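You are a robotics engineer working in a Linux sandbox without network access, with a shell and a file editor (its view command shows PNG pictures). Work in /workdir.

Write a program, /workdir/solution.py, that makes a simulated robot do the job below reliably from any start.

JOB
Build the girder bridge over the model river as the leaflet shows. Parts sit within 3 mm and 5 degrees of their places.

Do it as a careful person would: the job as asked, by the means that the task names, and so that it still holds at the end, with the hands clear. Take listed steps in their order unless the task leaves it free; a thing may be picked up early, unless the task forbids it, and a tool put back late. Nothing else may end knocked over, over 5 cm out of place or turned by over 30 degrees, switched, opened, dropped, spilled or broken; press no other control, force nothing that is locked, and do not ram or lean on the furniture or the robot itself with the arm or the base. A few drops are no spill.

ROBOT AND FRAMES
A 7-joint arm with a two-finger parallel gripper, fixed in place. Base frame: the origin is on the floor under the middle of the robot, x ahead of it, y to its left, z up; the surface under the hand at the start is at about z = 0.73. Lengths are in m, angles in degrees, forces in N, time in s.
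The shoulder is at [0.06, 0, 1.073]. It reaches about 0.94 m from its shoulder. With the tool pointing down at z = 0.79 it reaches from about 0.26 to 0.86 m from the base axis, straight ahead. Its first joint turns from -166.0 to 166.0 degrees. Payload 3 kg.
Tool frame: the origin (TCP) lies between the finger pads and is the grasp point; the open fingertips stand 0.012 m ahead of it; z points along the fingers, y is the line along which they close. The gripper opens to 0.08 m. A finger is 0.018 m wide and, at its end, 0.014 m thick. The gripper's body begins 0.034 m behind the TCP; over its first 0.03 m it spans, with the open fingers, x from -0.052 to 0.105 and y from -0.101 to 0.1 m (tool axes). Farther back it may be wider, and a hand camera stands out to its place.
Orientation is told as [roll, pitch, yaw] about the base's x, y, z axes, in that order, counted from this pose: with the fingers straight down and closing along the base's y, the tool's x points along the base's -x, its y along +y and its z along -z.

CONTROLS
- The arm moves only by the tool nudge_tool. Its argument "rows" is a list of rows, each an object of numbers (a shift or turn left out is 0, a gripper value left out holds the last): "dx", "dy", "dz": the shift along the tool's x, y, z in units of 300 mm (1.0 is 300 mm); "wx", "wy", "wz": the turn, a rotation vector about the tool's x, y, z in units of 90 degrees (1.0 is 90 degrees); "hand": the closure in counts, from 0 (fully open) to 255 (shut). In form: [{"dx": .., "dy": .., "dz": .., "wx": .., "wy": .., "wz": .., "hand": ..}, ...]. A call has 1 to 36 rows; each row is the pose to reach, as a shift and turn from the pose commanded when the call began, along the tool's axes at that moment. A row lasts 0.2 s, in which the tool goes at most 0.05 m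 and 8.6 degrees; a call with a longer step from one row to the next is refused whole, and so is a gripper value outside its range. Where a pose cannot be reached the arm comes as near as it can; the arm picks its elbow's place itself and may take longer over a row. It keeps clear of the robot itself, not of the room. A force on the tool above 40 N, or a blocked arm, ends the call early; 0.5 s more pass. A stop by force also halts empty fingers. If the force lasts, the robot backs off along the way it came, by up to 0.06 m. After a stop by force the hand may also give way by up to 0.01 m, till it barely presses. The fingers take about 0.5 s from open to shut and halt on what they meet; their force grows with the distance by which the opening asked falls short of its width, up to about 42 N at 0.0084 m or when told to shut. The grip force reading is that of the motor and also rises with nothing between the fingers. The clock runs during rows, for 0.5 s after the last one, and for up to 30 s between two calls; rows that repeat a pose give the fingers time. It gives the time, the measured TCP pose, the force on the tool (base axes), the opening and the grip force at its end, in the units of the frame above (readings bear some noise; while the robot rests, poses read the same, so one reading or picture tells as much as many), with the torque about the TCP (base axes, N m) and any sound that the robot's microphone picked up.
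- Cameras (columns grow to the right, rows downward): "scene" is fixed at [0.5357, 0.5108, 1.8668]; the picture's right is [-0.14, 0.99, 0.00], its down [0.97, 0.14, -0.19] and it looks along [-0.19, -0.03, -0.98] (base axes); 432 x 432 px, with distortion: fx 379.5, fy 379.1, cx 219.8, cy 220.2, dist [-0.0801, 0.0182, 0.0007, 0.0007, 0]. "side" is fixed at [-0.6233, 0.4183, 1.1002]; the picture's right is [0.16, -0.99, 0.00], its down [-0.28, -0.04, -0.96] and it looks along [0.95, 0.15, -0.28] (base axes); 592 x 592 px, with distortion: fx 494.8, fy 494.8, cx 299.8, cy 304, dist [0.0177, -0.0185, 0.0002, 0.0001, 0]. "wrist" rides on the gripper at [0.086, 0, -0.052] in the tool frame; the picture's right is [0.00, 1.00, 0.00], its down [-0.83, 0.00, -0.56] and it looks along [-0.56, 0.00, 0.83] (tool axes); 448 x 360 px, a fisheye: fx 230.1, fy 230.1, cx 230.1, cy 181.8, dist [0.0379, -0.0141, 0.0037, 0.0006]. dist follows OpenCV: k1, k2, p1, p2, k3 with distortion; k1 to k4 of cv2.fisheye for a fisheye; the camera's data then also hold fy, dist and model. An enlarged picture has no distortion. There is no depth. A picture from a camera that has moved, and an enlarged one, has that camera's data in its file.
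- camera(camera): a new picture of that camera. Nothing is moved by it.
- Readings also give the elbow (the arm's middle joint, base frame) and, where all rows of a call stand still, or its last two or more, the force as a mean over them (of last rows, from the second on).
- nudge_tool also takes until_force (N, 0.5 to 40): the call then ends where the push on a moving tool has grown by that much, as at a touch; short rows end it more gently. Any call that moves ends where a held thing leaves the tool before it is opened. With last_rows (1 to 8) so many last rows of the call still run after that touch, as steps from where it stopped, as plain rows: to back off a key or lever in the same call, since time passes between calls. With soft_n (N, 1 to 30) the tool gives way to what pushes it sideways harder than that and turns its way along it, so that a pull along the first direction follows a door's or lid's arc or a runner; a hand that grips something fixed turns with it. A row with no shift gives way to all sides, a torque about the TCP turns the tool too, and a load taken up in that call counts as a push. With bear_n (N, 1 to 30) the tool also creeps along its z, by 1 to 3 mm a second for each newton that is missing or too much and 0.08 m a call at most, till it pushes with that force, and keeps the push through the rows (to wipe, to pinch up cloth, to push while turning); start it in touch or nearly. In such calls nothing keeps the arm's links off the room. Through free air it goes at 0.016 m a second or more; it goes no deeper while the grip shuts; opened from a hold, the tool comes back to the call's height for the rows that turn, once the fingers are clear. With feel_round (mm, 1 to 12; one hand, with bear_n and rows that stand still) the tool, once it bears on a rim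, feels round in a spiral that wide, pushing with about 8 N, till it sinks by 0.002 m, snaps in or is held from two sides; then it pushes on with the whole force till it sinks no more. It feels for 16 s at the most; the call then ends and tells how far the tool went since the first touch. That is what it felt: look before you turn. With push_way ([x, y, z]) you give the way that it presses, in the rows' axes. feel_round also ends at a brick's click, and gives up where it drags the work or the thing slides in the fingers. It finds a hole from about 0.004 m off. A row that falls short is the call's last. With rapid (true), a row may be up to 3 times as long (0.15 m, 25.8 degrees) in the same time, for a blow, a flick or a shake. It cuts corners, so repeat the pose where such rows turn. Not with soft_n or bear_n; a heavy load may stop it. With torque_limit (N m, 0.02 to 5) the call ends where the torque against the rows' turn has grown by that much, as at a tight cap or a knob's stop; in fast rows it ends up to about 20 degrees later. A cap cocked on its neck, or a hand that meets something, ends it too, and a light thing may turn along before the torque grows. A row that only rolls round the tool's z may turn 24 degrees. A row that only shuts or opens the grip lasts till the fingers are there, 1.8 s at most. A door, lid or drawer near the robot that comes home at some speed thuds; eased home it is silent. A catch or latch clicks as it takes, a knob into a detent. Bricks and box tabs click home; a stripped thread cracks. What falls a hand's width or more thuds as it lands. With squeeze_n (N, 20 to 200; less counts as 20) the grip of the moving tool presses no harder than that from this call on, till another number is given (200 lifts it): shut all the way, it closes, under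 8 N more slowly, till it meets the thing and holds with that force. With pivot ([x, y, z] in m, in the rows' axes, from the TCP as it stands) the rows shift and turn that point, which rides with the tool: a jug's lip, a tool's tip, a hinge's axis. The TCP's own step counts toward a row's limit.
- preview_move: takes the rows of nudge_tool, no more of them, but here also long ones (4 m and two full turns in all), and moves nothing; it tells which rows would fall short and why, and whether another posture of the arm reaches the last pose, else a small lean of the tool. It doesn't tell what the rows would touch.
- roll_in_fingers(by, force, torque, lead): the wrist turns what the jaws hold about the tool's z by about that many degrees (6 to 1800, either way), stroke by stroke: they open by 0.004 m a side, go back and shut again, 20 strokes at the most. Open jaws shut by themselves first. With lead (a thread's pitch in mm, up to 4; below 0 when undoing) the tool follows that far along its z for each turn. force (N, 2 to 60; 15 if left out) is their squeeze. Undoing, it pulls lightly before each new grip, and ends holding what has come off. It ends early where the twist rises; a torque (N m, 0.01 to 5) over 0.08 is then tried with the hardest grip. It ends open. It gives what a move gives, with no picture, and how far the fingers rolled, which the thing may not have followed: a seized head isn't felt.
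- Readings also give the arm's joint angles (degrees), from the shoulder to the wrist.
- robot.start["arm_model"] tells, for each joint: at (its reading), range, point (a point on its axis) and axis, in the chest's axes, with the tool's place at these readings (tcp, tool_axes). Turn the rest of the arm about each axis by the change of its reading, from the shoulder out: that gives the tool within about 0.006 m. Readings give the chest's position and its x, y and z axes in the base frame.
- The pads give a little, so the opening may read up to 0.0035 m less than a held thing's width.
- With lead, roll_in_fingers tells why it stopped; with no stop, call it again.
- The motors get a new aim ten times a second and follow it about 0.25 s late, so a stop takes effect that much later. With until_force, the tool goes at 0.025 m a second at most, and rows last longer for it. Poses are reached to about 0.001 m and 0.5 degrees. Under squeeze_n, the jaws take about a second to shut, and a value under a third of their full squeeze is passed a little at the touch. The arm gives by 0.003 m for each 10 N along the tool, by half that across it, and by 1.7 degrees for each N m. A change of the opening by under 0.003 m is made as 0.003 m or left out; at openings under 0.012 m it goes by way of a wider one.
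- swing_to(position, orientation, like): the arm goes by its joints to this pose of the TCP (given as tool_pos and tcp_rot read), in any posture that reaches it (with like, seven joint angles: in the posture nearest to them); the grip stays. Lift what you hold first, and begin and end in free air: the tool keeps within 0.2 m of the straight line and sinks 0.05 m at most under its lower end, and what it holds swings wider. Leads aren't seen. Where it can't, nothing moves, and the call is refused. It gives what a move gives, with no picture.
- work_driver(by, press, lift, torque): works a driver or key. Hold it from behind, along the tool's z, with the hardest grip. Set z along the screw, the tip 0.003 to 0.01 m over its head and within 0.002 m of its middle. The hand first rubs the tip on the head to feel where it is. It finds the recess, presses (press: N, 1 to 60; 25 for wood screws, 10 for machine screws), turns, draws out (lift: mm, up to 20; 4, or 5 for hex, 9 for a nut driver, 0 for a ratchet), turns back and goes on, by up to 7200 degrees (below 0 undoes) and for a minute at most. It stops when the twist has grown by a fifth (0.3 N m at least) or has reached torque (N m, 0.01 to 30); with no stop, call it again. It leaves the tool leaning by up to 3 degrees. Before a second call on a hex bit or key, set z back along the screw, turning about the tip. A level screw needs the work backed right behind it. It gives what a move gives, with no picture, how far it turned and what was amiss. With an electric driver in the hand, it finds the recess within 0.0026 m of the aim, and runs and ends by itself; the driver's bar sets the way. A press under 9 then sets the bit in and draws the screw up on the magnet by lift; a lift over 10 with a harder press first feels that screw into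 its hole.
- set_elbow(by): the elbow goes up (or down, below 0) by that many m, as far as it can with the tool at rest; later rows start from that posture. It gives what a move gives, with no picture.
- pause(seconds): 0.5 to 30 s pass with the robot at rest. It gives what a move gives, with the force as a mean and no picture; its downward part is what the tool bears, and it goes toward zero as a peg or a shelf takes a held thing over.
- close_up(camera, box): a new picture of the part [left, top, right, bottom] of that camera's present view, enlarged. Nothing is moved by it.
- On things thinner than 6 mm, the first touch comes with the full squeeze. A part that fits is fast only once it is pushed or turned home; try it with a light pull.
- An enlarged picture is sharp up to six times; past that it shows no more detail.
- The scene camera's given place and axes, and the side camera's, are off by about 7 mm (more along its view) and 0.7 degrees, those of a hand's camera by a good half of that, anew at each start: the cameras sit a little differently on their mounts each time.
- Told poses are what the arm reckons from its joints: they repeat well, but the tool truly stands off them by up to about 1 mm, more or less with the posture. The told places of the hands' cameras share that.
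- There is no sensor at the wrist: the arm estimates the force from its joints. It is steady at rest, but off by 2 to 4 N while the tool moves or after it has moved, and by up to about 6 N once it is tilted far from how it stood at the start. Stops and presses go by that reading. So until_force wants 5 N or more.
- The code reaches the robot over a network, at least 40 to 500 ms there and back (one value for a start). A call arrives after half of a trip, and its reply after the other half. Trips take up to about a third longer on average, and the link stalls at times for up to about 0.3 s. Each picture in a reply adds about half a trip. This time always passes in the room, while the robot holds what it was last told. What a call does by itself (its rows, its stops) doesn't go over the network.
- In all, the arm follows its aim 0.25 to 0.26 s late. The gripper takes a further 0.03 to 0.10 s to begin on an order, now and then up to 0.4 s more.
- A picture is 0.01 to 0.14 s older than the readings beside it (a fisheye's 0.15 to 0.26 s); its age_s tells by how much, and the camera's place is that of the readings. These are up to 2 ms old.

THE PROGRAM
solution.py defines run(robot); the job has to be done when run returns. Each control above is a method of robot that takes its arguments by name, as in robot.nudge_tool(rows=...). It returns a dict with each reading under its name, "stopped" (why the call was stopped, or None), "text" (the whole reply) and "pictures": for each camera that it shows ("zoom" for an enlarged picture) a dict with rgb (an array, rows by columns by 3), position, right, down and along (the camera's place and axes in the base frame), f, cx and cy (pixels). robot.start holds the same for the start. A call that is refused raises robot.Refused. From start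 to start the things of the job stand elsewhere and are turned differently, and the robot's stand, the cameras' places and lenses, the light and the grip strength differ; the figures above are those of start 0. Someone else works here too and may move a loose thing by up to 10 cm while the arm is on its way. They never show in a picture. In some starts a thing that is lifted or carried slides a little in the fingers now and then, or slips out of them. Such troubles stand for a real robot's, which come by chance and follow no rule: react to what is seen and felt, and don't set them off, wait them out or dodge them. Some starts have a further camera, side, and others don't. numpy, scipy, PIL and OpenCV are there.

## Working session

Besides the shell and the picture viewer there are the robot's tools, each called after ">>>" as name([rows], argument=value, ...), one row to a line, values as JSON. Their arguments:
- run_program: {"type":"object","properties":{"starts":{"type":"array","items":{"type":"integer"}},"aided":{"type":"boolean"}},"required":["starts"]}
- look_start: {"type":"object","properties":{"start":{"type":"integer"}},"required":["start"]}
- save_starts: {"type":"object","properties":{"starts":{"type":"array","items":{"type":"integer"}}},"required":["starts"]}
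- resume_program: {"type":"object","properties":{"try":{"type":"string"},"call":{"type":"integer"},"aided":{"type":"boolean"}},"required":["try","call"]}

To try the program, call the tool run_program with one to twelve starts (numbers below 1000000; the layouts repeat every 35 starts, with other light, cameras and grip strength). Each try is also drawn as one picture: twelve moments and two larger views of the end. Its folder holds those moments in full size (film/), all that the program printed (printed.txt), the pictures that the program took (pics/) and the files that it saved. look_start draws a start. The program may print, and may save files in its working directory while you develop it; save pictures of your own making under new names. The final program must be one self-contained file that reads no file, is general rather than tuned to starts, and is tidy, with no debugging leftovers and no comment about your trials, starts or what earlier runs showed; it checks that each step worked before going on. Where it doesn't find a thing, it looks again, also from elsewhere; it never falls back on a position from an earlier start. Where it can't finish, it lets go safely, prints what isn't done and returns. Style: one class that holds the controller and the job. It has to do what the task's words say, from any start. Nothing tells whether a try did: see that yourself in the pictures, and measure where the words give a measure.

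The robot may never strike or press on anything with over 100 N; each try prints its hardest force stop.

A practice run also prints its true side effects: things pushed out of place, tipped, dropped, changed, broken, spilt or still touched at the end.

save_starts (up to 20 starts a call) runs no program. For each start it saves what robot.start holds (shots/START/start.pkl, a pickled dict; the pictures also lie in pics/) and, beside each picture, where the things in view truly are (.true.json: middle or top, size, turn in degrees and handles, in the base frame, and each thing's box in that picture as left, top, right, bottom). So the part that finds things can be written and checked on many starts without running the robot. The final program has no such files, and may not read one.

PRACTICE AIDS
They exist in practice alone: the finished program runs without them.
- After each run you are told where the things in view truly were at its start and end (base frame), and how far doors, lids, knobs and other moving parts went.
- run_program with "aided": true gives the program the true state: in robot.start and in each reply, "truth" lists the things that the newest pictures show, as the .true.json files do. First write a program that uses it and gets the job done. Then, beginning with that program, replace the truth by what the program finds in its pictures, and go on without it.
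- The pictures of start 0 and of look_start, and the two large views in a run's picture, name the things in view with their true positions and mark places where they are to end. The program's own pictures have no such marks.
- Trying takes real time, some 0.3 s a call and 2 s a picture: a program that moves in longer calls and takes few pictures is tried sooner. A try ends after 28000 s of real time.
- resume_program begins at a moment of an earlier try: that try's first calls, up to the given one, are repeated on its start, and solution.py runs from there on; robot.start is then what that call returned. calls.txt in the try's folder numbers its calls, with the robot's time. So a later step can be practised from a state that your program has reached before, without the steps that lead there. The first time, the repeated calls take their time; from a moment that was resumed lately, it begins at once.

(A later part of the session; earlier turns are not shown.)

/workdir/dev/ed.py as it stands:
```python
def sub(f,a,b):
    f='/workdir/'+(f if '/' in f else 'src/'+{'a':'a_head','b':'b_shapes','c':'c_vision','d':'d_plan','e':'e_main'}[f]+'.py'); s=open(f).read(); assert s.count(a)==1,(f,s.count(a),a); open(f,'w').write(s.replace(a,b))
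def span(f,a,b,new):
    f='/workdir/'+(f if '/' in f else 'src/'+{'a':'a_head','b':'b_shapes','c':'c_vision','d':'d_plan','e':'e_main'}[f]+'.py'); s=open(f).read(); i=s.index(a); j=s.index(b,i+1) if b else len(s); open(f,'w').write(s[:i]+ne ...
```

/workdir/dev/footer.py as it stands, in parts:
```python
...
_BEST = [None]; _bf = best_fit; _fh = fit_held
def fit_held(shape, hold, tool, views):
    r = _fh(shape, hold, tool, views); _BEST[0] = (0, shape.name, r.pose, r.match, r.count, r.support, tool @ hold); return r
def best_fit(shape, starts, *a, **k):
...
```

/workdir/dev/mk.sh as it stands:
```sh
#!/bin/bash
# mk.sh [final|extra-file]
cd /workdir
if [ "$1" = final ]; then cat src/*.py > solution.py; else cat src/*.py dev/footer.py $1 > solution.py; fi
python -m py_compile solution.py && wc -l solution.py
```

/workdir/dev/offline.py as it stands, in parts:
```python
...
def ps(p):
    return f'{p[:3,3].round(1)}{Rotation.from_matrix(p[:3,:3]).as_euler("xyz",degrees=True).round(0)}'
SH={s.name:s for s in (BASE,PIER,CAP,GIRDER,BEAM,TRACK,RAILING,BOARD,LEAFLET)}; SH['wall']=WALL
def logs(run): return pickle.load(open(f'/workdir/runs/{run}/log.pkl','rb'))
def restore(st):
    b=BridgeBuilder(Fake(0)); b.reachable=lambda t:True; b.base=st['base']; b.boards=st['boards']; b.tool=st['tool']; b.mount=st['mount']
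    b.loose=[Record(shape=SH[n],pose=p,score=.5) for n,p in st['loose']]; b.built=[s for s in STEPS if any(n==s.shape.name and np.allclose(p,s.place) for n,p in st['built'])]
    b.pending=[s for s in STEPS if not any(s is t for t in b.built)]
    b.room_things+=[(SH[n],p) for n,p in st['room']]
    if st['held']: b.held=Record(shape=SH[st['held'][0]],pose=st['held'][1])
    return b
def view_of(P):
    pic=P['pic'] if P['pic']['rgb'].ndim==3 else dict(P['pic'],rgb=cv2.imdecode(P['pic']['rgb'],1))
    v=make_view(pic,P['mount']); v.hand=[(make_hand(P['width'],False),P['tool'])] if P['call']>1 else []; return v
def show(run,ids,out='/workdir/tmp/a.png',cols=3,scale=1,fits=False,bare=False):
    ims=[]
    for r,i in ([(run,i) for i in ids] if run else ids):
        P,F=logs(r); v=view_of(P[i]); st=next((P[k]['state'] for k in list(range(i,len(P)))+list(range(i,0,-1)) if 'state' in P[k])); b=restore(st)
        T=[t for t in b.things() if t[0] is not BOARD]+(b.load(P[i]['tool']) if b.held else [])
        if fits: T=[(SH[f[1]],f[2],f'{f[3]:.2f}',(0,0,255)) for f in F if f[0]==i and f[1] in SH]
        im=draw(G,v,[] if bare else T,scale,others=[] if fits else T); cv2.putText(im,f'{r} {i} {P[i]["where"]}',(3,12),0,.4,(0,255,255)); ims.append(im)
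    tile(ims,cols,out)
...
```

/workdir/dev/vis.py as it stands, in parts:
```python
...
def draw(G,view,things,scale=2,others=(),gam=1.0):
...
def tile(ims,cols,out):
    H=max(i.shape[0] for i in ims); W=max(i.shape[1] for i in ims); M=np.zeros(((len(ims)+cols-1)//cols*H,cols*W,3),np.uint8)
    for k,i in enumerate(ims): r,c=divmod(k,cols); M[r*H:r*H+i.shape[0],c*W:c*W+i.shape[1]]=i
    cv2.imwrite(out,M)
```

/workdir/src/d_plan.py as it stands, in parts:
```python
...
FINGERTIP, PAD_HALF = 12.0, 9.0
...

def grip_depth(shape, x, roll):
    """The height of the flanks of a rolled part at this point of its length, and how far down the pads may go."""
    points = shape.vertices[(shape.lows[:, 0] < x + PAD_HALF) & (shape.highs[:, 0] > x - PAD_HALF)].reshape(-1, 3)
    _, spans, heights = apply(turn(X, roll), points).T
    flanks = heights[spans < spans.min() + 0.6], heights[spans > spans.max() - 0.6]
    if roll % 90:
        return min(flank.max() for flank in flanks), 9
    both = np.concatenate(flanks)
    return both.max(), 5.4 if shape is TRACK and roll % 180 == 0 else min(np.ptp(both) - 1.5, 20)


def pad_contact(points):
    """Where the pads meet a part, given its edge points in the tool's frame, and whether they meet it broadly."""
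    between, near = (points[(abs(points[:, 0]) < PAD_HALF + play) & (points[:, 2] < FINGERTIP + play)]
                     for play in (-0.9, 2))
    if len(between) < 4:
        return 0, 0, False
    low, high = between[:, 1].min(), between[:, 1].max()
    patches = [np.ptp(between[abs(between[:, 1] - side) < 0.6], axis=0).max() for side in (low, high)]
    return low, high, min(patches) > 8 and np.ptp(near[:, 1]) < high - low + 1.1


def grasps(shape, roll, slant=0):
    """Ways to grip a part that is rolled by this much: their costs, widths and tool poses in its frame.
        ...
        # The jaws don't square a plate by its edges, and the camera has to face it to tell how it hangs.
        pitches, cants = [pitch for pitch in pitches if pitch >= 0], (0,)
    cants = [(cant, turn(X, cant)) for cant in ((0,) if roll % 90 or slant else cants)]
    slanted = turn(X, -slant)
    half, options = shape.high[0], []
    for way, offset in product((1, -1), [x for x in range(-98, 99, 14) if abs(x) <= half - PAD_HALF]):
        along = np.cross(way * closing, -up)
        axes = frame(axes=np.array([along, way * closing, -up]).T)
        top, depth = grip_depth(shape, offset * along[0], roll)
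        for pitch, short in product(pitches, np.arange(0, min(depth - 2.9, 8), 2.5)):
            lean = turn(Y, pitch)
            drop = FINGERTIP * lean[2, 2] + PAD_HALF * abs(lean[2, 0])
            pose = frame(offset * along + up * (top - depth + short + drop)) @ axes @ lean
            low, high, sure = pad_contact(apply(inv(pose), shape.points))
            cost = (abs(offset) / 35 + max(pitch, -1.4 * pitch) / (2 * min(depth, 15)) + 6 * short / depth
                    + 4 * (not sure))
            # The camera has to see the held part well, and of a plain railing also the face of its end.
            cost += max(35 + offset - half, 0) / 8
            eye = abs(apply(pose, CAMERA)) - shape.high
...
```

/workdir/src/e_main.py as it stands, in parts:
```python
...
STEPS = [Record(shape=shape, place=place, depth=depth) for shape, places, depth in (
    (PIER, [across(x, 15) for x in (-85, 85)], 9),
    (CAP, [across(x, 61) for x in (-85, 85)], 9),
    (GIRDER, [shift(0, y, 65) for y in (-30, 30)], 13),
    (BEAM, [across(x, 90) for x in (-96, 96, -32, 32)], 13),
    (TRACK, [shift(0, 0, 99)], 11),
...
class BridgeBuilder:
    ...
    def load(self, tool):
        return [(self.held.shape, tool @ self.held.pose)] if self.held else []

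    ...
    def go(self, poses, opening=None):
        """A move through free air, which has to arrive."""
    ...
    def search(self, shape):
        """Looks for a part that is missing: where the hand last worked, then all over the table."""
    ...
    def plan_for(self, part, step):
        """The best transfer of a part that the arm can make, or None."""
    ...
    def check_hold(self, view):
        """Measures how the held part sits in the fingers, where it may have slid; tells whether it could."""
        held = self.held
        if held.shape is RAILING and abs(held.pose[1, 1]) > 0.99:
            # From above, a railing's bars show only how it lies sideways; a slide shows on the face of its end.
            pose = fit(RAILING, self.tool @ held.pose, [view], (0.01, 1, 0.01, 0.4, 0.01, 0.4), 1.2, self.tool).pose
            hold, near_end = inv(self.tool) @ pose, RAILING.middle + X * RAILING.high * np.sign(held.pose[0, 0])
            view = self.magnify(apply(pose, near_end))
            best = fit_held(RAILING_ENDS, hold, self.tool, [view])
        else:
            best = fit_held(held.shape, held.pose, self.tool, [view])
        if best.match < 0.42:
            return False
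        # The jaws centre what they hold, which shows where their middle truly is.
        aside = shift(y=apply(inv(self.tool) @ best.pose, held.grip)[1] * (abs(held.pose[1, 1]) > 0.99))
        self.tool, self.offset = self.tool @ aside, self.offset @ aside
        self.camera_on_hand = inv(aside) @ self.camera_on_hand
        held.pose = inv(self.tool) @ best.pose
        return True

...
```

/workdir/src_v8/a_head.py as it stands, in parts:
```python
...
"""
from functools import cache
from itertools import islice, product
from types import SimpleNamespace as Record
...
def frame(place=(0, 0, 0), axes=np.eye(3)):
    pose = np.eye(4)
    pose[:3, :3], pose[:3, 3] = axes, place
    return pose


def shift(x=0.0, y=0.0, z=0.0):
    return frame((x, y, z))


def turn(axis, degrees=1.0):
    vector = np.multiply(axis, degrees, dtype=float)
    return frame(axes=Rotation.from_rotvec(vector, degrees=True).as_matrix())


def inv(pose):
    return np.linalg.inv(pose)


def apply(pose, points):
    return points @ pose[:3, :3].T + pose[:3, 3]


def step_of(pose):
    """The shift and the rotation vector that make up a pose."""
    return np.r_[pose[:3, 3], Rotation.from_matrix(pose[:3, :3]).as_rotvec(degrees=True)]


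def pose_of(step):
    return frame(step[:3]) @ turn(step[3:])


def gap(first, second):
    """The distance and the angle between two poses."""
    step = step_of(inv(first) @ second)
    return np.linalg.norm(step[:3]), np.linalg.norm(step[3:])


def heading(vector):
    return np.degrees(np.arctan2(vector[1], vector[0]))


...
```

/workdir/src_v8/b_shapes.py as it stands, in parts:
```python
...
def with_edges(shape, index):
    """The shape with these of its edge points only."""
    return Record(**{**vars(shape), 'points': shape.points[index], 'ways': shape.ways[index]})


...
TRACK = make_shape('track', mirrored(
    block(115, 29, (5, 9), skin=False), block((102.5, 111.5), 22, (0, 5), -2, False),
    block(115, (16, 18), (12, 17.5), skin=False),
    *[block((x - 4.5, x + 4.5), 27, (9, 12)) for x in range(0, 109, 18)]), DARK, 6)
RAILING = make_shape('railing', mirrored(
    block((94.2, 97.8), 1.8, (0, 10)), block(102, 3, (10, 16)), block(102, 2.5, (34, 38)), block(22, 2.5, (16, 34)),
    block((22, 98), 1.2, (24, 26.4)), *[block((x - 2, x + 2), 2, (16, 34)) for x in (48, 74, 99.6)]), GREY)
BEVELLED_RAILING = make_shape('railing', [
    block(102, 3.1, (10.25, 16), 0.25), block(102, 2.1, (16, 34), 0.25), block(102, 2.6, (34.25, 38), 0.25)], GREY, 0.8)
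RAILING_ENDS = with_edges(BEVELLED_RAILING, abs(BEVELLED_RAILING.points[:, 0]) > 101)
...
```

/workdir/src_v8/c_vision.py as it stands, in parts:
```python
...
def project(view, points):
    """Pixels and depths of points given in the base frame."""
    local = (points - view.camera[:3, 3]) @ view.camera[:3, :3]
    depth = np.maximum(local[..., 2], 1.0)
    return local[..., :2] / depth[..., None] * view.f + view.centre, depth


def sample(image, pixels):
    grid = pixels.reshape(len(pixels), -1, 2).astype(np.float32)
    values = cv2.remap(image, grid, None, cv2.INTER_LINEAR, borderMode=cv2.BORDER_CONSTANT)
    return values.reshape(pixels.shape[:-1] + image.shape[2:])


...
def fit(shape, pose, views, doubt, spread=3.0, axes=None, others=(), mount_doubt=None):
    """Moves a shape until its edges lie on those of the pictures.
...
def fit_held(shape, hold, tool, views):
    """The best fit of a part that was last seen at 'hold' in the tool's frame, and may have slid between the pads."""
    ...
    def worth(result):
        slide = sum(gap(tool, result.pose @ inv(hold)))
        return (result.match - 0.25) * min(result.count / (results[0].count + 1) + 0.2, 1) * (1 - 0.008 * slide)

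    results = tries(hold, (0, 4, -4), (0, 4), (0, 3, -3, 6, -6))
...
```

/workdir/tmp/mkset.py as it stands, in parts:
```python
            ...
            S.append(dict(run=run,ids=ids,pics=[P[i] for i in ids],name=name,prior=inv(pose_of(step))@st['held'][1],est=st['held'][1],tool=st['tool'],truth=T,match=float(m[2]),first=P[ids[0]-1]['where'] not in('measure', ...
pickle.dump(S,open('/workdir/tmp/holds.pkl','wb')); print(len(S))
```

```bash
cd /workdir; python - <<'E'
import sys; sys.path.insert(0,'dev')
from offline import *
show('039_start1006',[89,91,97,107,108,109],cols=3)
P,_=logs('039_start1006')
for i in (86,89,91,93,97,99,105,107,108,109,112,116,len(P)-1):
    print(i,[(t['name'][-5:],t['centre'],t['yaw'],t['tilt']) for t in P[i]['truth'] or [] if 'railing' in t['name'] or 'track' in t['name']])
E
grep -n "!!\|misfit\|==" runs/039_start1006/log.txt | tail -42 | cut -c1-170
```

```text
86 [('iling', [0.741, 0.34, 0.758], -90.0, 0), ('iling', [0.723, -0.261, 0.758], -100.0, 0), (' deck', [0.647, 0.053, 0.838], -18.0, 0)]
89 [('iling', [0.741, 0.34, 0.758], -90.0, 0), ('iling', [0.633, 0.01, 0.887], 162.0, 1), (' deck', [0.647, 0.053, 0.838], -18.0, 0)]
91 [('iling', [0.741, 0.34, 0.758], -90.0, 0), ('iling', [0.635, 0.009, 0.865], 161.0, 11), (' deck', [0.649, 0.057, 0.852], -25.0, 28)]
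93 [('iling', [0.741, 0.34, 0.758], -90.0, 0), ('iling', [0.636, 0.009, 0.867], 161.0, 11), (' deck', [0.649, 0.057, 0.85], -24.0, 25)]
97 [('iling', [0.741, 0.34, 0.758], -90.0, 0), ('iling', [0.637, 0.007, 0.866], 161.0, 10), (' deck', [0.646, 0.053, 0.843], -20.0, 11)]
99 [('iling', [0.741, 0.34, 0.758], -90.0, 0), ('iling', [0.635, 0.008, 0.87], 161.0, 13), (' deck', [0.645, 0.053, 0.841], -20.0, 7)]
105 [('iling', [0.741, 0.34, 0.758], -90.0, 0), ('iling', [0.636, 0.007, 0.866], 161.0, 10), (' deck', [0.647, 0.052, 0.843], -20.0, 11)]
107 [('iling', [0.741, 0.34, 0.758], -90.0, 0), ('iling', [0.636, 0.007, 0.853], 162.0, 3), (' deck', [0.648, 0.053, 0.842], -20.0, 8)]
108 [('iling', [0.741, 0.34, 0.758], -90.0, 0), ('iling', [0.633, 0.01, 0.85], 162.0, 0), (' deck', [0.648, 0.054, 0.841], -19.0, 6)]
109 [('iling', [0.741, 0.34, 0.758], -90.0, 0), ('iling', [0.633, 0.01, 0.85], 162.0, 0), (' deck', [0.648, 0.054, 0.841], -19.0, 6)]
112 [('iling', [0.662, 0.094, 0.888], -18.0, 1), ('iling', [0.633, 0.01, 0.85], 162.0, 0), (' deck', [0.648, 0.054, 0.841], -19.0, 6)]
116 [('iling', [0.661, 0.095, 0.866], -18.0, 0), ('iling', [0.633, 0.01, 0.85], 162.0, 0), (' deck', [0.648, 0.054, 0.841], -19.0, 6)]
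159 [('iling', [0.659, 0.095, 0.85], -18.0, 0), ('iling', [0.633, 0.009, 0.85], 162.0, 0), (' deck', [0.647, 0.053, 0.841], -19.0, 6)]
567:[ 1151] == rescan 12
573:[ 1159]   misfit railing 0.17 [-0.1 0.1 0.4 0.4 -0.1 0] [632.5 7.6 831.8][0.4 -0.1 -18.5] m=0.62/0.18 n=925
574:[ 1159]   misfit railing 0.42 [-1 -0.2 0.6 0 0.1 0] [660.1 93 831.9][0 0 -18.5] m=0.64/0.21 n=1174
575:[ 1160]   misfit track 1.34 [0.3 1.8 2.5 5.2 -0.3 -0.6] [647.7 51.8 832.8][5.2 -0.3 -19.1] m=0.72/0.37 n=1529
581:[ 1170]   misfit track 1.49 [0.5 1.8 3.1 5.3 -0.3 -0.6] [647.9 51.9 833.4][5.3 -0.2 -19.1] m=0.65/0.29 n=1416
582:[ 1171] == complete track 12
583:[ 1285] !! approach there is no way to grip the track []
584:[ 1285] == recover 12
587:[ 1302] == rescan 12
593:[ 1309]   misfit railing 0.1 [-0.1 0.2 0 0.5 -0.2 0] [632.6 7.7 831.1][0.5 -0.2 -18.5] m=0.63/0.20 n=978
594:[ 1310]   misfit railing 0.32 [-0.9 0 0 -0.2 0.1 0] [660.3 93.1 831.1][-0.2 0.1 -18.5] m=0.65/0.21 n=1167
595:[ 1310]   misfit track 1.27 [0.3 1.8 2.4 5 -0.1 -0.6] [647.7 51.8 832.5][5.1 -0.1 -19.1] m=0.73/0.38 n=1530
601:[ 1320]   misfit track 1.5 [0.4 1.8 3.1 5.4 -0.3 -0.6] [647.8 51.8 833.3][5.4 -0.2 -19.1] m=0.66/0.30 n=1415
602:[ 1321] == complete track 12
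603:[ 1441] !! approach there is no way to grip the track []
604:[ 1441] == recover 12
607:[ 1455] == rescan 12
612:[ 1461] == rescan 12
618:[ 1468] == rescan 12
625:[ 1476]   misfit railing 0.23 [-0.1 0.1 -0.1 0.4 -0.4 0] [632.4 7.5 830.9][0.5 -0.4 -18.5] m=0.59/0.17 n=908
626:[ 1476]   misfit railing 0.34 [-0.9 -0.1 0.2 -0.2 -0.2 -0.1] [660.1 92.9 831.3][-0.2 -0.2 -18.6] m=0.65/0.21 n=1166
627:[ 1477]   misfit track 1.34 [0.4 1.8 2.2 5 -0.4 -0.6] [647.7 51.6 832.3][5 -0.4 -19.1] m=0.73/0.38 n=1520
633:[ 1486]   misfit track 1.48 [0.5 1.8 3.1 5.3 -0.3 -0.6] [647.8 51.9 833.5][5.3 -0.2 -19.1] m=0.66/0.30 n=1416
634:[ 1487] == complete track 12
635:[ 1609] !! approach there is no way to grip the track []
636:[ 1609] == recover 12
639:[ 1626] == rescan 12
645:[ 1633]   misfit railing 0.12 [-0.1 0.2 0 0.5 -0.2 0] [632.5 7.8 830.9][0.5 -0.2 -18.5] m=0.63/0.19 n=975
646:[ 1634]   misfit railing 0.33 [-0.9 0 -0.1 -0.3 -0.1 -0.1] [660.2 93.2 830.9][-0.3 -0.1 -18.6] m=0.65/0.21 n=1159
647:[ 1634]   misfit track 1.28 [0.4 1.8 2.3 5 -0.3 -0.6] [647.7 51.9 832.3][5 -0.3 -19.1] m=0.73/0.38 n=1530
653:[ 1644]   misfit track 1.36 [0.4 1.7 2.1 4.5 0.3 -0.6] [647.8 51.7 832.5][4.5 0.4 -19.1] m=0.61/0.27 n=1389
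654:[ 1644] == complete track 12
655:[ 1750] !! approach there is no way to grip the track []
656:[ 1750] == recover 12
659:[ 1765] == rescan 12
665:[ 1772]   misfit railing 0.22 [-0.2 0.3 0.4 0.6 -0.3 0] [632.5 7.8 831.5][0.6 -0.3 -18.5] m=0.62/0.20 n=983
666:[ 1773]   misfit railing 0.36 [-1 -0.1 0.3 0 0 -0.1] [660.1 93.1 831.5][0 0 -18.5] m=0.64/0.21 n=1174
667:[ 1773]   misfit track 1.35 [0.3 1.8 2.3 5.1 -0.4 -0.6] [647.6 51.8 832.5][5.1 -0.4 -19.1] m=0.73/0.37 n=1522
673:[ 1782]   misfit track 1.4 [0.5 1.7 2.2 4.6 0.4 -0.6] [648 51.6 832.7][4.6 0.4 -19.1] m=0.62/0.27 n=1389
674:[ 1783] == complete track 12
675:[ 1888] !! approach there is no way to grip the track []
687:    self.recover(thorough=setbacks % 3 == 0)
```

View /workdir/tmp/a.png

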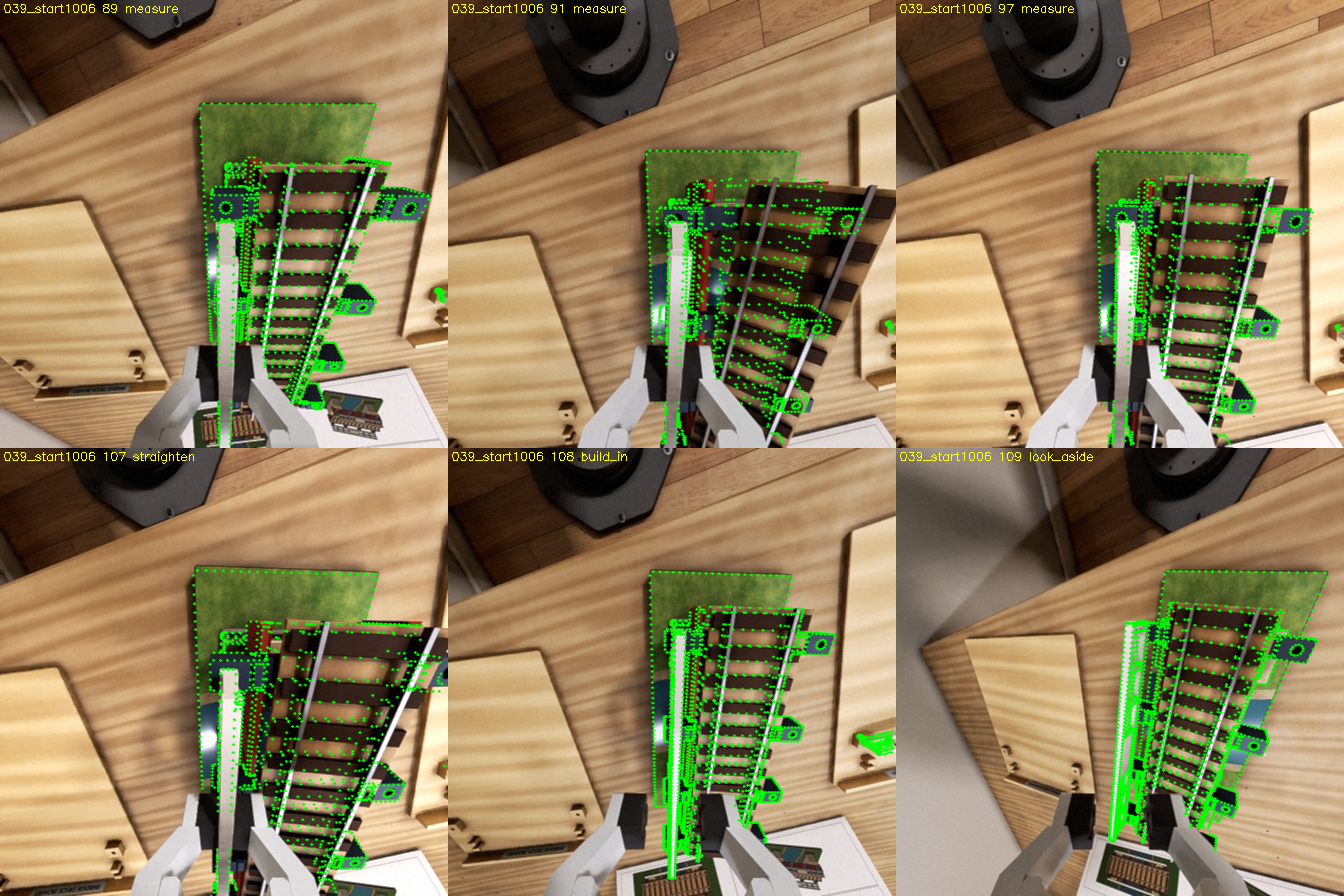

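```bash
cd /workdir && cat > tmp/t.py <<'E'
import sys; sys.path.insert(0,'/workdir/dev')
from offline import *
P,_=logs('039_start1006'); ims=[]
for i in (90,113):
    v=view_of(P[i]); st=P[i]['state']; b=restore(st); tool=P[i]['tool']
    nominal=inv(frame((42,0,30),Rotation.from_euler('xyz',[180,0,0],degrees=True).as_matrix()))
    print(i,step_of(st['held'][1]@inv(nominal)).round(1))
    ims.append(draw(G,v,[],1)); ims.append(draw(G,v,[(RAILING_ENDS,tool@st['held'][1])],1)); ims.append(draw(G,v,[(RAILING_ENDS,tool@nominal)],1))
tile(ims,3,'/workdir/tmp/a.png')
E
python tmp/t.py
```

```text
90 [  2.1   0.    4.1   0.5 -16.1   0.2]
113 [-0.3 -0.  -0.3  0.9  0.4  0.1]
```

View /workdir/tmp/a.png

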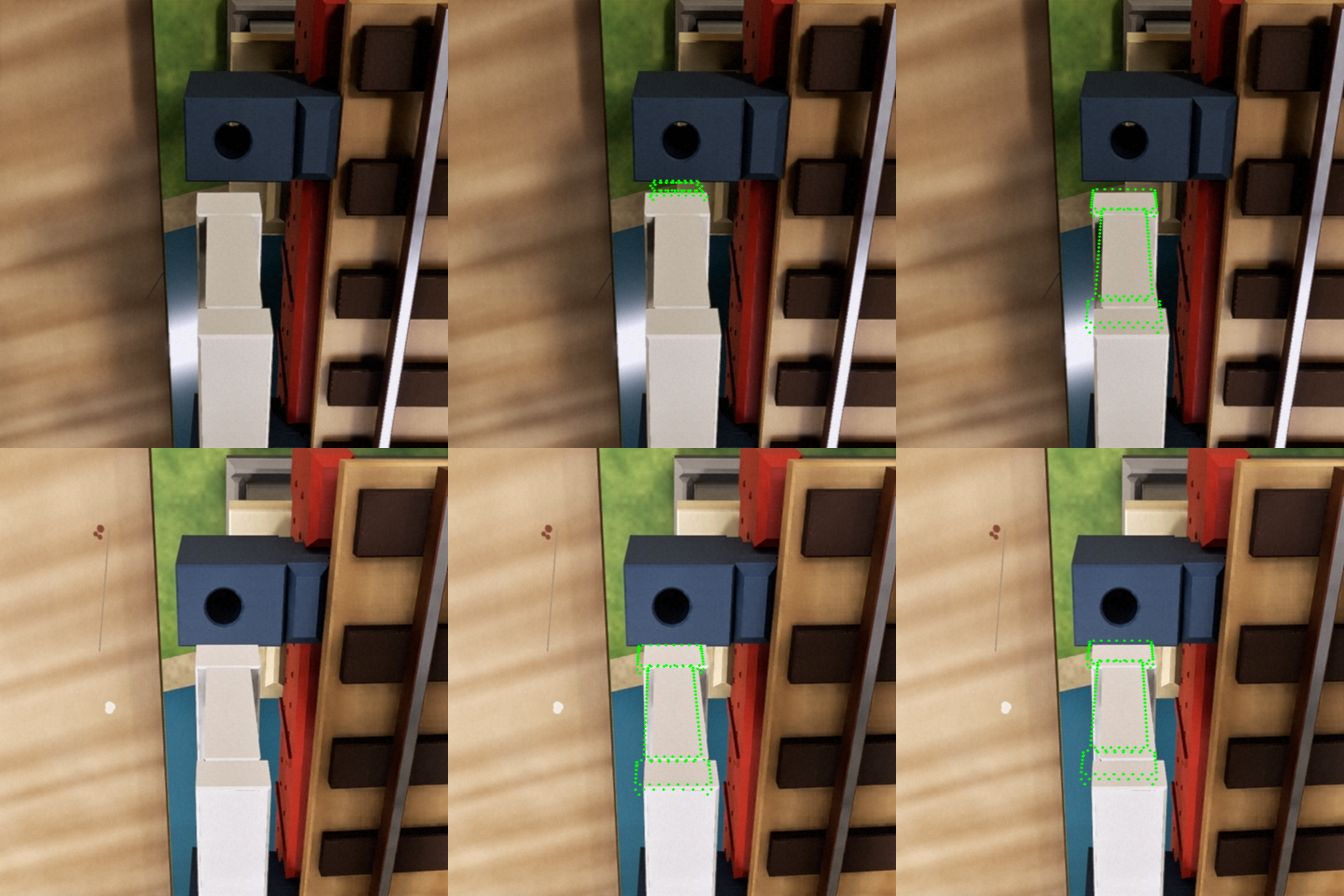

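```bash
cd /workdir && cat > dev/holds.py <<'E'
"""collects the hold checks of all logs, with the truth"""
import sys,glob,re,pickle; sys.path.insert(0,'/workdir/dev')
from offline import *
out=[]
for f in sorted(glob.glob('/workdir/runs/0[23][0-9]*/log.pkl')):
    run=f.split('/')[-2]
    if run<'021': continue
    P,_=logs(run); last=None
    for l in open(f.replace('.pkl','.txt')):
        m=re.search(r' pic (\d+) creep',l)
        if m: last=int(m[1])
        m=re.search(r'hold \[(.*?)\] m=(\S+)/',l)
        if m and last<len(P) and 'state' in P[last] and P[last]['state']['held'] and P[last]['truth']:
            p=P[last]; name,new=p['state']['held']; old=inv(pose_of(np.array([float(v) for v in m[1].split()])))@new
            sh=SH[name]; c=apply(p['tool']@new,sh.middle)
            T=[t for t in p['truth'] if name.split()[-1] in t['name'] and np.linalg.norm(np.array(t['centre'])*1000-c)<70]
            if not T: continue
            t=min(T,key=lambda t:np.linalg.norm(np.array(t['centre'])*1000-c))
            pics=[P[last-1],p] if p['where']=='magnify' else [p]
            out.append(dict(run=run,i=last,name=name,old=old,new=new,truth=t,pics=[{k:v for k,v in q.items() if k!='truth'} for q in pics],m=float(m[2])))
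pickle.dump(out,open('/workdir/tmp/holds.pkl','wb'))
import collections; print(collections.Counter((o['name'],len(o['pics'])) for o in out))
for o in out:
    pose=o['pics'][-1]['tool']@o['new']; e=apply(pose,SH[o['name']].middle)-np.array(o['truth']['centre'])*1000
    tilt=np.degrees(np.arccos(min(pose[2,2],1))); s=step_of(o['new']@inv(o['old']))
    if (abs(tilt-o['truth']['tilt'])>2 or np.linalg.norm(e)>4.5) and tilt<45 or np.abs(s).max()>4: print(o['run'],o['i'],o['name'],'slide',s[[0,2,4]].round(1),'err',e.round(1),f"tilt {tilt:.1f}/{o['truth']['tilt']} m={o['m']}", 'BAD' if abs(tilt-o['truth']['tilt'])>2 or np.linalg.norm(e)>4.5 else '')
E
python dev/holds.py
```

```text
Counter({('cross beam', 1): 392, ('pier', 1): 346, ('cap', 1): 223, ('girder', 1): 221, ('railing', 2): 206, ('track', 1): 102, ('railing', 1): 4})
021_start126 28 pier slide [-0.1  0.8  1. ] err [-0.6  0.7  1.8] tilt 0.7/5 m=0.74 BAD
021_start126 29 pier slide [ 0.  0. -0.] err [-0.1  1.   2.3] tilt 0.1/4 m=0.74 BAD
021_start126 30 pier slide [-0.7 -0.1 -0.6] err [-0.6  0.7  3.2] tilt 0.8/4 m=0.72 BAD
021_start126 31 pier slide [0.6 0.2 0.6] err [-0.7  1.7  2.1] tilt 0.4/4 m=0.74 BAD
021_start126 32 pier slide [0.1 0.8 1.3] err [-0.8  1.   1.4] tilt 1.2/4 m=0.72 BAD
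021_start126 34 pier slide [ 0.  0. -0.] err [-0.4  1.1  2.9] tilt 0.2/4 m=0.74 BAD
021_start126 35 pier slide [-0.8 -0.6 -1.2] err [-0.5  0.8  3.2] tilt 1.6/4 m=0.72 BAD
021_start126 36 pier slide [0.8 0.6 1.3] err [-0.2  1.3  2.6] tilt 1.2/5 m=0.74 BAD
021_start126 37 pier slide [ 0.   0.1 -0. ] err [-0.3  0.6  2.3] tilt 0.3/4 m=0.74 BAD
021_start126 38 pier slide [0.3 1.  1.7] err [-0.1  1.1  1.5] tilt 1.7/4 m=0.74 BAD
021_start126 118 railing slide [1.7 1.5 4.9] err [ 2.4 -0.7 -3.7] tilt 4.9/0 m=0.64 BAD
021_start126 120 railing slide [-1.3 -2.9 -5.4] err [1.4 0.1 1.8] tilt 5.5/5 m=0.77 
021_start136 87 cross beam slide [-0.4 -4.8 -3.9] err [-0.9 -0.2  4.3] tilt 3.9/1 m=0.84 BAD
021_start136 88 cross beam slide [ 0.5 -0.3 -0. ] err [-1.6  1.2  4.6] tilt 0.4/4 m=0.9 BAD
021_start136 89 cross beam slide [0.1 1.5 0.8] err [-1.8  0.   2.8] tilt 0.7/3 m=0.89 BAD
021_start136 90 cross beam slide [-0.1 -0.  -0. ] err [-1.2  0.8  3.4] tilt 0.7/3 m=0.9 BAD
021_start174 22 pier slide [ 0.1 -3.4 -3.6] err [-0.8 -0.2  3.7] tilt 3.7/0 m=0.76 BAD
021_start174 23 pier slide [0.1 0.1 0.1] err [-0.  -0.5  3.3] tilt 0.4/3 m=0.77 BAD
021_start174 88 railing slide [ 0.4 -1.  -0.2] err [ 0.  -0.2  5.3] tilt 0.5/1 m=0.71 BAD
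023_start175 26 pier slide [0.4 2.2 2.3] err [-1.   0.7 -0.2] tilt 2.7/0 m=0.8 BAD
023_start175 27 pier slide [-0.3  0.2 -0. ] err [-2.   0.4 -0.3] tilt 0.3/3 m=0.83 BAD
023_start175 99 railing slide [ 4.3 -2.8  3.6] err [-5.  -1.4 -0.2] tilt 4.2/2 m=0.51 BAD
023_start175 101 railing slide [-4.6  2.7 -3.1] err [-0.3  1.3 -0.2] tilt 2.8/3 m=0.59 
024_start219 32 pier slide [1.4 1.  3.4] err [ 0.6 -1.2 -0.4] tilt 3.2/1 m=0.84 BAD
024_start219 33 pier slide [-0.7 -0.4 -0.9] err [-0.8 -1.3 -0.1] tilt 0.9/3 m=0.86 BAD
024_start219 34 pier slide [-0.1 -0.4 -0.6] err [-0.3 -0.6  0.1] tilt 1.0/3 m=0.88 BAD
024_start219 65 girder slide [ 1.1  0.4 -4.3] err [-2.7 -0.5  0.2] tilt 90.1/90 m=0.77 
029_start355 24 pier slide [-1.3 -0.2 -2. ] err [-1.   1.2  0.6] tilt 2.0/0 m=0.58 BAD
029_start358 69 cross beam slide [-1.9  0.2  5.7] err [-1.6  0.3 -0.7] tilt 5.8/6 m=0.66 
036_start354 12 girder slide [ 5.2  3.1 -0.1] err [-0.7  0.3 -1. ] tilt 89.0/89 m=0.77 
036_start354 17 girder slide [ 0.1  0.8 12.1] err [ 27.2 -32.4   1.2] tilt 11.5/15 m=0.54 BAD
036_start354 18 girder slide [ 5.   0.7 -1.8] err [ 28.6 -33.7  -9.6] tilt 1.8/4 m=0.59 BAD
038_start1003 33 cap slide [-0.3  4.2  0.6] err [-0.7 -1.1  0.5] tilt 0.8/1 m=0.72 
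038_start1008 92 railing slide [2.3 3.6 6. ] err [-4.5 -0.3 -8.9] tilt 6.6/0 m=0.53 BAD
038_start1008 94 railing slide [-2.2 -3.2 -5.7] err [-0.5  0.8 -0.9] tilt 6.2/6 m=0.66 
038_start1039 55 girder slide [-1.  -0.6  5.5] err [-0.6  1.   1.6] tilt 5.4/0 m=0.7 BAD
038_start1039 56 girder slide [1.5 4.1 2.6] err [-0.1  0.3 -2.9] tilt 2.8/5 m=0.91 BAD
038_start1039 57 girder slide [-0.6  0.4 -0. ] err [-0.2  1.5 -2.3] tilt 0.3/8 m=0.94 BAD
038_start1039 58 girder slide [-2.4  0.1 -0.6] err [ 2.4  3.2 -1.2] tilt 0.7/4 m=0.92 BAD
038_start1039 59 girder slide [ 0.  0. -0.] err [ 2.5  3.3 -1.4] tilt 0.2/3 m=0.93 BAD
038_start1039 60 girder slide [3.2 5.4 3.8] err [ 0.9  2.6 -7.6] tilt 3.7/3 m=0.96 BAD
038_start1046 82 cross beam slide [4.8 1.9 4.7] err [ 2.1  3.5 -1.5] tilt 5.0/1 m=0.86 BAD
038_start1046 83 cross beam slide [-3.5  2.4 -0. ] err [-1.1  0.1 -1.5] tilt 0.2/5 m=0.78 BAD
038_start1046 84 cross beam slide [-0.1 -0.  -0. ] err [-1.4  0.5 -1.5] tilt 0.2/5 m=0.78 BAD
039_start1006 90 railing slide [  2.5   4.3 -16.1] err [-0.6 -1.8  7.5] tilt 16.0/1 m=0.8 BAD
039_start1006 92 railing slide [-0.  -0.3 -3. ] err [ 1.2 -2.6  8. ] tilt 5.4/11 m=0.94 BAD
039_start1006 94 railing slide [-0.1  0.3  0. ] err [ 1.1 -2.6  7.1] tilt 4.9/11 m=0.93 BAD
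039_start1006 96 railing slide [-0.   0.2  0. ] err [ 1.1 -1.3  7. ] tilt 4.3/11 m=0.93 BAD
039_start1006 98 railing slide [0.1 0.1 0.1] err [ 1.  -2.1  5.4] tilt 4.4/10 m=0.94 BAD
039_start1006 100 railing slide [-0.  0.  0.] err [ 1.4 -2.4  6.2] tilt 2.5/13 m=0.94 BAD
039_start1006 102 railing slide [ 0.  -0.1  0. ] err [ 1.6 -2.5  6.4] tilt 3.0/12 m=0.94 BAD
039_start1006 104 railing slide [ 0.1 -0.3  0. ] err [ 1.  -1.6  6.3] tilt 3.4/12 m=0.93 BAD
039_start1006 106 railing slide [ 0.   0.2 -0. ] err [ 0.3 -2.3  5.5] tilt 4.3/10 m=0.94 BAD
039_start1024 65 cross beam slide [-0.2  4.  -0.1] err [-0.1 -0.3  0.2] tilt 0.4/0 m=0.71 
```

```bash
cd /workdir && cat > dev/rh.py <<'E'
"""railing hold check on logged pictures, with made-up slides"""
import sys,pickle,time; sys.path.insert(0,'/workdir/dev')
from offline import *
H=[o for o in pickle.load(open('/workdir/tmp/holds.pkl','rb')) if o['name']=='railing' and len(o['pics'])==2 and abs(o['new'][1,1])>.99]
S=[]; last=None
for o in H:
    first=not last or last['run']!=o['run'] or o['i']-last['i']>3; last=o
    if not first: continue
    s=step_of(o['new']@inv(o['old'])); o['ref']=o['old'] if abs(s[4])>3 else o['new']; o['bad']=abs(s[4])>3; S.append(o)
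def first_step(o,prior):
    tool=o['pics'][1]['tool']; near,zoom=map(view_of,o['pics'])
    pose=fit(RAILING,o['pics'][0]['tool']@prior,[near],(0.01,1,0.01,0.4,0.01,0.4),1.2,o['pics'][0]['tool']).pose
    return inv(o['pics'][0]['tool'])@pose,tool,near,zoom
def evaluate(name,method,slides=True,items=None):
    rng=np.random.default_rng(1); t0=time.time(); res={0:[],1:[]}; notes=[]
    for o in items or S:
        for slid in (0,1)[:1+slides]:
            d=shift(rng.uniform(-4,4),0,rng.uniform(-1,4))@turn(Y,rng.uniform(-6,6)) if slid else np.eye(4)
            prior=inv(d)@o['ref'] if slid else o['old']
            r=method(*first_step(o,prior)); e=step_of(inv(o['pics'][1]['tool'])@r.pose@inv(o['ref']))
            kind='lost' if r.match<0.42 else 'bad' if abs(e[4])>2.2 or abs(e[0])>2.2 else 'ok'; res[slid].append((kind,abs(e[0]),abs(e[4]),r.match))
            if kind!='ok': notes.append(f"{o['run'][4:]}:{o['i']}{'s'*slid} {kind} {e[[0,2,4]].round(0)} m{r.match:.2f}")
    for k,v in res.items():
        if v: print(name,'slid' if k else 'true',{x:sum(a[0]==x for a in v) for x in('ok','bad','lost')},'median x, pitch, m',np.median([a[1:] for a in v],axis=0).round(2),'min m',np.round(min(a[3] for a in v if a[0]=='ok'),2))
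    print('  ',*notes,f'{time.time()-t0:.0f}s',sep='; ',flush=True)
if __name__=='__main__':
    print(len(S))
    evaluate('now',lambda hold,tool,near,zoom:fit_held(RAILING_ENDS,hold,tool,[zoom]))
E
cat > tmp/t.py <<'E'
import sys; sys.path.insert(0,'/workdir/dev')
from rh import *
p=BEVELLED_RAILING.points
long=(abs(p[:,0])>85)&(p[:,2]>37)
sh=with_edges(BEVELLED_RAILING,(abs(p[:,0])>101)|long)
evaluate('long',lambda hold,tool,near,zoom:fit_held(sh,hold,tool,[zoom]))
E
(OMP_NUM_THREADS=1 python dev/rh.py > tmp/o1.txt 2>&1 &) ; OMP_NUM_THREADS=1 python tmp/t.py; sleep 20; cat tmp/o1.txt
```

```text
long true {'ok': 92, 'bad': 1, 'lost': 0} median x, pitch, m [0.21 0.18 0.68] min m 0.54
long slid {'ok': 88, 'bad': 5, 'lost': 0} median x, pitch, m [0.33 0.31 0.69] min m 0.54
  ; start175:99 bad [ 4. -3.  4.] m0.54; start175:99s bad [ 4. -3.  3.] m0.54; start1008:92s bad [3. 2. 5.] m0.57; start1006:90s bad [  5.  -1. -18.] m0.79; start1013:83s bad [  7.  -9. -18.] m0.86; start1031:87s bad [2. 4. 6.] m0.57; 146s
93
now true {'ok': 90, 'bad': 3, 'lost': 0} median x, pitch, m [0.   0.01 0.66] min m 0.5
now slid {'ok': 87, 'bad': 6, 'lost': 0} median x, pitch, m [0.18 0.19 0.66] min m 0.5
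  ; start175:99 bad [ 4. -3.  4.] m0.51; start175:99s bad [ 4. -3.  4.] m0.51; start280:91s bad [  3.  -2. -20.] m0.88; start1008:92 bad [2. 4. 6.] m0.53; start1008:92s bad [2. 3. 6.] m0.53; start1006:90 bad [  3.   4. -16.] m0.80; start1006:90s bad [  1.   6. -19.] m0.91; start1013:83s bad [  4.  -2. -18.] m0.92; start1031:87s bad [2. 4. 6.] m0.52; 131s
```

```bash
cd /workdir && cat > tmp/t.py <<'E'
import sys; sys.path.insert(0,'/workdir/dev')
from rh import *
ims=[]
for o in S:
    if (o['run'][9:],o['i']) in (('175',99),('1008',92),('1031',87),('280',91)):
        hold,tool,near,zoom=first_step(o,o['old'])
        for T in ([],[(RAILING_ENDS,tool@o['new'])],[(RAILING_ENDS,tool@hold)]):
            im=draw(G,zoom,T,1)[100:448,100:348]; cv2.putText(im,o['run'][9:],(3,12),0,.5,(0,255,255)); ims.append(im)
tile(ims,6,'/workdir/tmp/a.png')
E
python tmp/t.py
```

```text
(no output)
```

View /workdir/tmp/a.png

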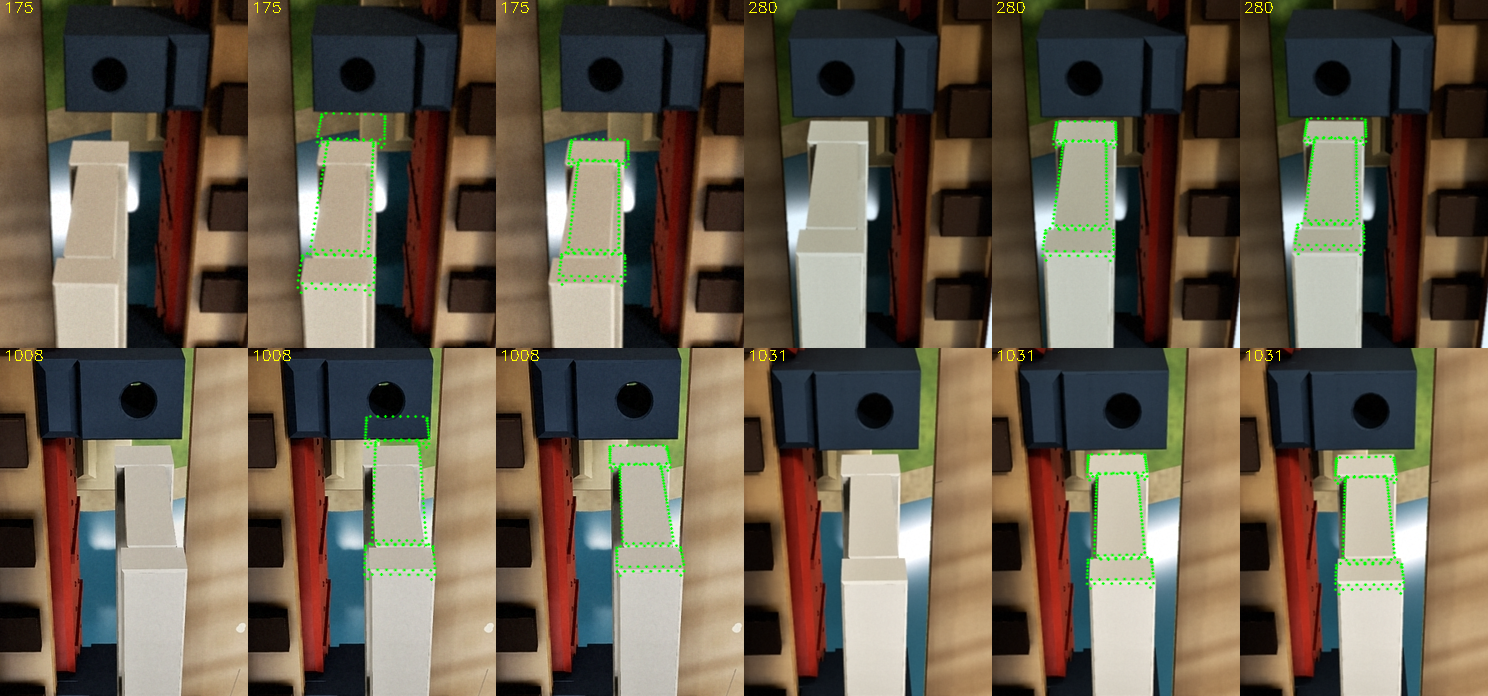

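```bash
cd /workdir && python - <<'E'
import sys; sys.path.insert(0,'/workdir/dev')
from ed import *
sub('c','''def fit_held(shape, hold, tool, views):
''','''def end_face_match(view, pose):
    """Whether the face of a railing's near end would show at this pose, and how nearly in one colour."""
    eye = apply(inv(pose), view.camera[:3, 3])
    face = np.array([*product([np.sign(eye[0]) * RAILING.high[0]], (-1, 1), (11.5, 13, 14.5, 19, 25, 31, 36))])
    tints = sample(view.tints, project(view, apply(pose, face))[0][None])[0]
    unlike = np.minimum(abs(tints - np.median(tints, axis=0)).sum(1) / 0.3, 1).mean()
    return (heading((abs(eye) - RAILING.high)[[2, 0]]) > 10) * max(1 - 2.5 * unlike, 0.1)


def fit_held(shape, hold, tool, views, credit=lambda pose: 1):
''')
sub('c',"""        slide = sum(gap(tool, result.pose @ inv(hold)))
        return (result.match - 0.25) * min(result.count / (results[0].count + 1) + 0.2, 1) * (1 - 0.008 * slide)
""","""        slide, shown = sum(gap(tool, result.pose @ inv(hold))), min(result.count / (results[0].count + 1) + 0.2, 1)
        return max(result.match - 0.25, 0.01) * shown * (1 - 0.008 * slide) * credit(result.pose)
""")
sub('e',"best = fit_held(RAILING_ENDS, hold, self.tool, [view])","best = fit_held(RAILING_ENDS, hold, self.tool, [view], partial(end_face_match, view))")
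sub('a',"from functools import cache\n","from functools import cache, partial\n")
sub('dev/footer.py',"""def fit_held(shape, hold, tool, views):
    r = _fh(shape, hold, tool, views);""","""def fit_held(shape, hold, tool, views, *a):
    r = _fh(shape, hold, tool, views, *a);""")
E
dev/mk.sh; cat > tmp/t.py <<'E'
import sys; sys.path.insert(0,'/workdir/dev')
from rh import *
p=BEVELLED_RAILING.points
long=(abs(p[:,0])>85)&(p[:,2]>37)
sh=with_edges(BEVELLED_RAILING,(abs(p[:,0])>101)|long) if sys.argv[1]=='long' else RAILING_ENDS
print(np.sort([round(float(end_face_match(view_of(o['pics'][1]),o['pics'][1]['tool']@o['ref'])),2) for o in S])[[0,1,2,3,5,10,20,46]])
evaluate(sys.argv[1],lambda hold,tool,near,zoom:fit_held(sh,hold,tool,[zoom],partial(end_face_match,zoom)))
E
(OMP_NUM_THREADS=1 python tmp/t.py ends > tmp/o1.txt 2>&1 &) ; OMP_NUM_THREADS=1 python tmp/t.py long; sleep 10; cat tmp/o1.txt
```

```text
1707 solution.py
[0.1  0.51 0.56 0.64 0.68 0.74 0.77 0.82]
long true {'ok': 93, 'bad': 0, 'lost': 0} median x, pitch, m [0.22 0.18 0.68] min m 0.51
long slid {'ok': 92, 'bad': 1, 'lost': 0} median x, pitch, m [0.32 0.28 0.68] min m 0.49
  ; start349:112s bad [2. 0. 2.] m0.68; 143s
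[0.1  0.51 0.56 0.64 0.68 0.74 0.77 0.82]
ends true {'ok': 93, 'bad': 0, 'lost': 0} median x, pitch, m [0.01 0.01 0.66] min m 0.49
ends slid {'ok': 92, 'bad': 1, 'lost': 0} median x, pitch, m [0.2  0.17 0.66] min m 0.47
  ; start349:112s bad [2. 0. 2.] m0.68; 127s
```

```bash
cd /workdir && python - <<'E'
import sys; sys.path.insert(0,'/workdir/dev')
from ed import *
span('d',"def grip_depth(shape, x, roll):","def pad_contact(",'''def grip_depths(shape, x, roll):
    """Where a rolled part offers flanks at this point of its length: their heights, and how far down the pads may go."""
    if shape is TRACK and roll == 0:
        # Between the railings, there is room to take it only by its rails.
        return [(9, 5.4), (17.5, 4.6)]
    points = shape.vertices[(shape.lows[:, 0] < x + PAD_HALF) & (shape.highs[:, 0] > x - PAD_HALF)].reshape(-1, 3)
    _, spans, heights = apply(turn(X, roll), points).T
    flanks = heights[spans < spans.min() + 0.6], heights[spans > spans.max() - 0.6]
    if roll % 90:
        return [(min(flank.max() for flank in flanks), 9)]
    both = np.concatenate(flanks)
    return [(both.max(), 5.4 if shape is TRACK and roll % 180 == 0 else min(np.ptp(both) - 1.5, 20))]


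''')
sub('d',"""        top, depth = grip_depth(shape, offset * along[0], roll)
        for pitch, short in product(pitches, np.arange(0, min(depth - 2.9, 8), 2.5)):
""","""        holds = [(top, depth, short) for top, depth in grip_depths(shape, offset * along[0], roll)
                 for short in np.arange(0, min(depth - 2.9, 8), 2.5)]
        for pitch, (top, depth, short) in product(pitches, holds):
""")
E
dev/mk.sh; cat dev/resume.py; cat > tmp/t.py <<'E'
import sys; sys.path.insert(0,'/workdir/dev')
from offline import *
P,_=logs('039_start1006')
c,w,p=grasps(TRACK,0); print(sorted({(float(a),round(float(c[w==a].min()),1)) for a in w}))
for i,q in enumerate(P):
    if 'state' in q and i>125 and any(n=='track' for n,_ in q['state']['loose']):
        b=restore(q['state']); part=next(x for x in b.loose if x.shape is TRACK); t=time.time(); plan=b.plan_for(part,STEPS[10])
        print(i,q['where'],q['call'],ps(part.pose),plan and (plan.cost,ps(plan.grasp),plan.opening,bool(plan.step)),time.time()-t); break
E
python tmp/t.py
```

```text
1711 solution.py
"""resume.py RUN PIC : writes dev/res.py, a harness that goes on from the state logged at that picture"""
import sys,pickle,base64,json,numpy as np
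run,i=sys.argv[1],int(sys.argv[2]); P=pickle.load(open(f'/workdir/runs/{run}/log.pkl','rb'))[0]
st=P[i]['state']; s=pickle.load(open(f'/workdir/shots/{run.split("start")[1]}/start.pkl','rb'))
s={k:v for k,v in s.items() if k not in('truth','text')}
s['pictures']={k:dict(v,rgb=v['rgb'].shape) for k,v in s['pictures'].items()}
print('call',P[i]['call'],P[i]['where'],'built',len(st['built']))
open('/workdir/dev/res.py','w').write(f'''
import base64 as _b64
_ST, _START = _pk.loads(_b64.b64decode({base64.b64encode(pickle.dumps((st,s)))!r}))
for _p in _START['pictures'].values(): _p['rgb'] = np.zeros(_p['rgb'], 'u1')
def run(robot):
    p = _Proxy(robot); p.start = _START; b = p.b = BridgeBuilder(p); b.note(robot.start); p.C = b.tool.copy(); st = _ST
    SH = {{s.name: s for s in (BASE, PIER, CAP, GIRDER, BEAM, TRACK, RAILING, BOARD, LEAFLET)}}; SH['wall'] = WALL
    b.base = st['base']; b.boards = st['boards']; b.mount = st['mount']; b.focus = b.tool
    b.loose = [Record(shape=SH[n], pose=q, score=.6, merit=.2) for n, q in st['loose']]
    b.built = [s for s in STEPS if any(n == s.shape.name and np.allclose(q, s.place) for n, q in st['built'])]
    b.pending = [s for s in STEPS if not any(s is t for t in b.built)]
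    b.room_things += [(SH[n], q) for n, q in st['room']]
    b.survey = lambda: None
    goal = len(b.built) + {int(sys.argv[3]) if sys.argv[3:] else 99}; adv = b.advance
    def advance(**k):
        if len(b.built) >= goal: raise KeyError('dev: far enough')
        return adv(**k)
    b.advance = advance
    try: b.run()
    except Exception: _say(_tb.format_exc()); print(_tb.format_exc()[-100:])
    finally: _pk.dump((_PICS, []), open('log.pkl', 'wb')); _say('end')
''')
[(36.0, 4.0), (48.0, 10.8), (54.0, 10.0), (58.0, 0.0)]
135 look_closely 430 [648.   51.8 832.3][  6.  -0. -19.] (np.float64(14.951556794890612), '[-98.    0.   27.3][180. -20.   0.]', np.float64(43.0), True) 46.827625036239624
```

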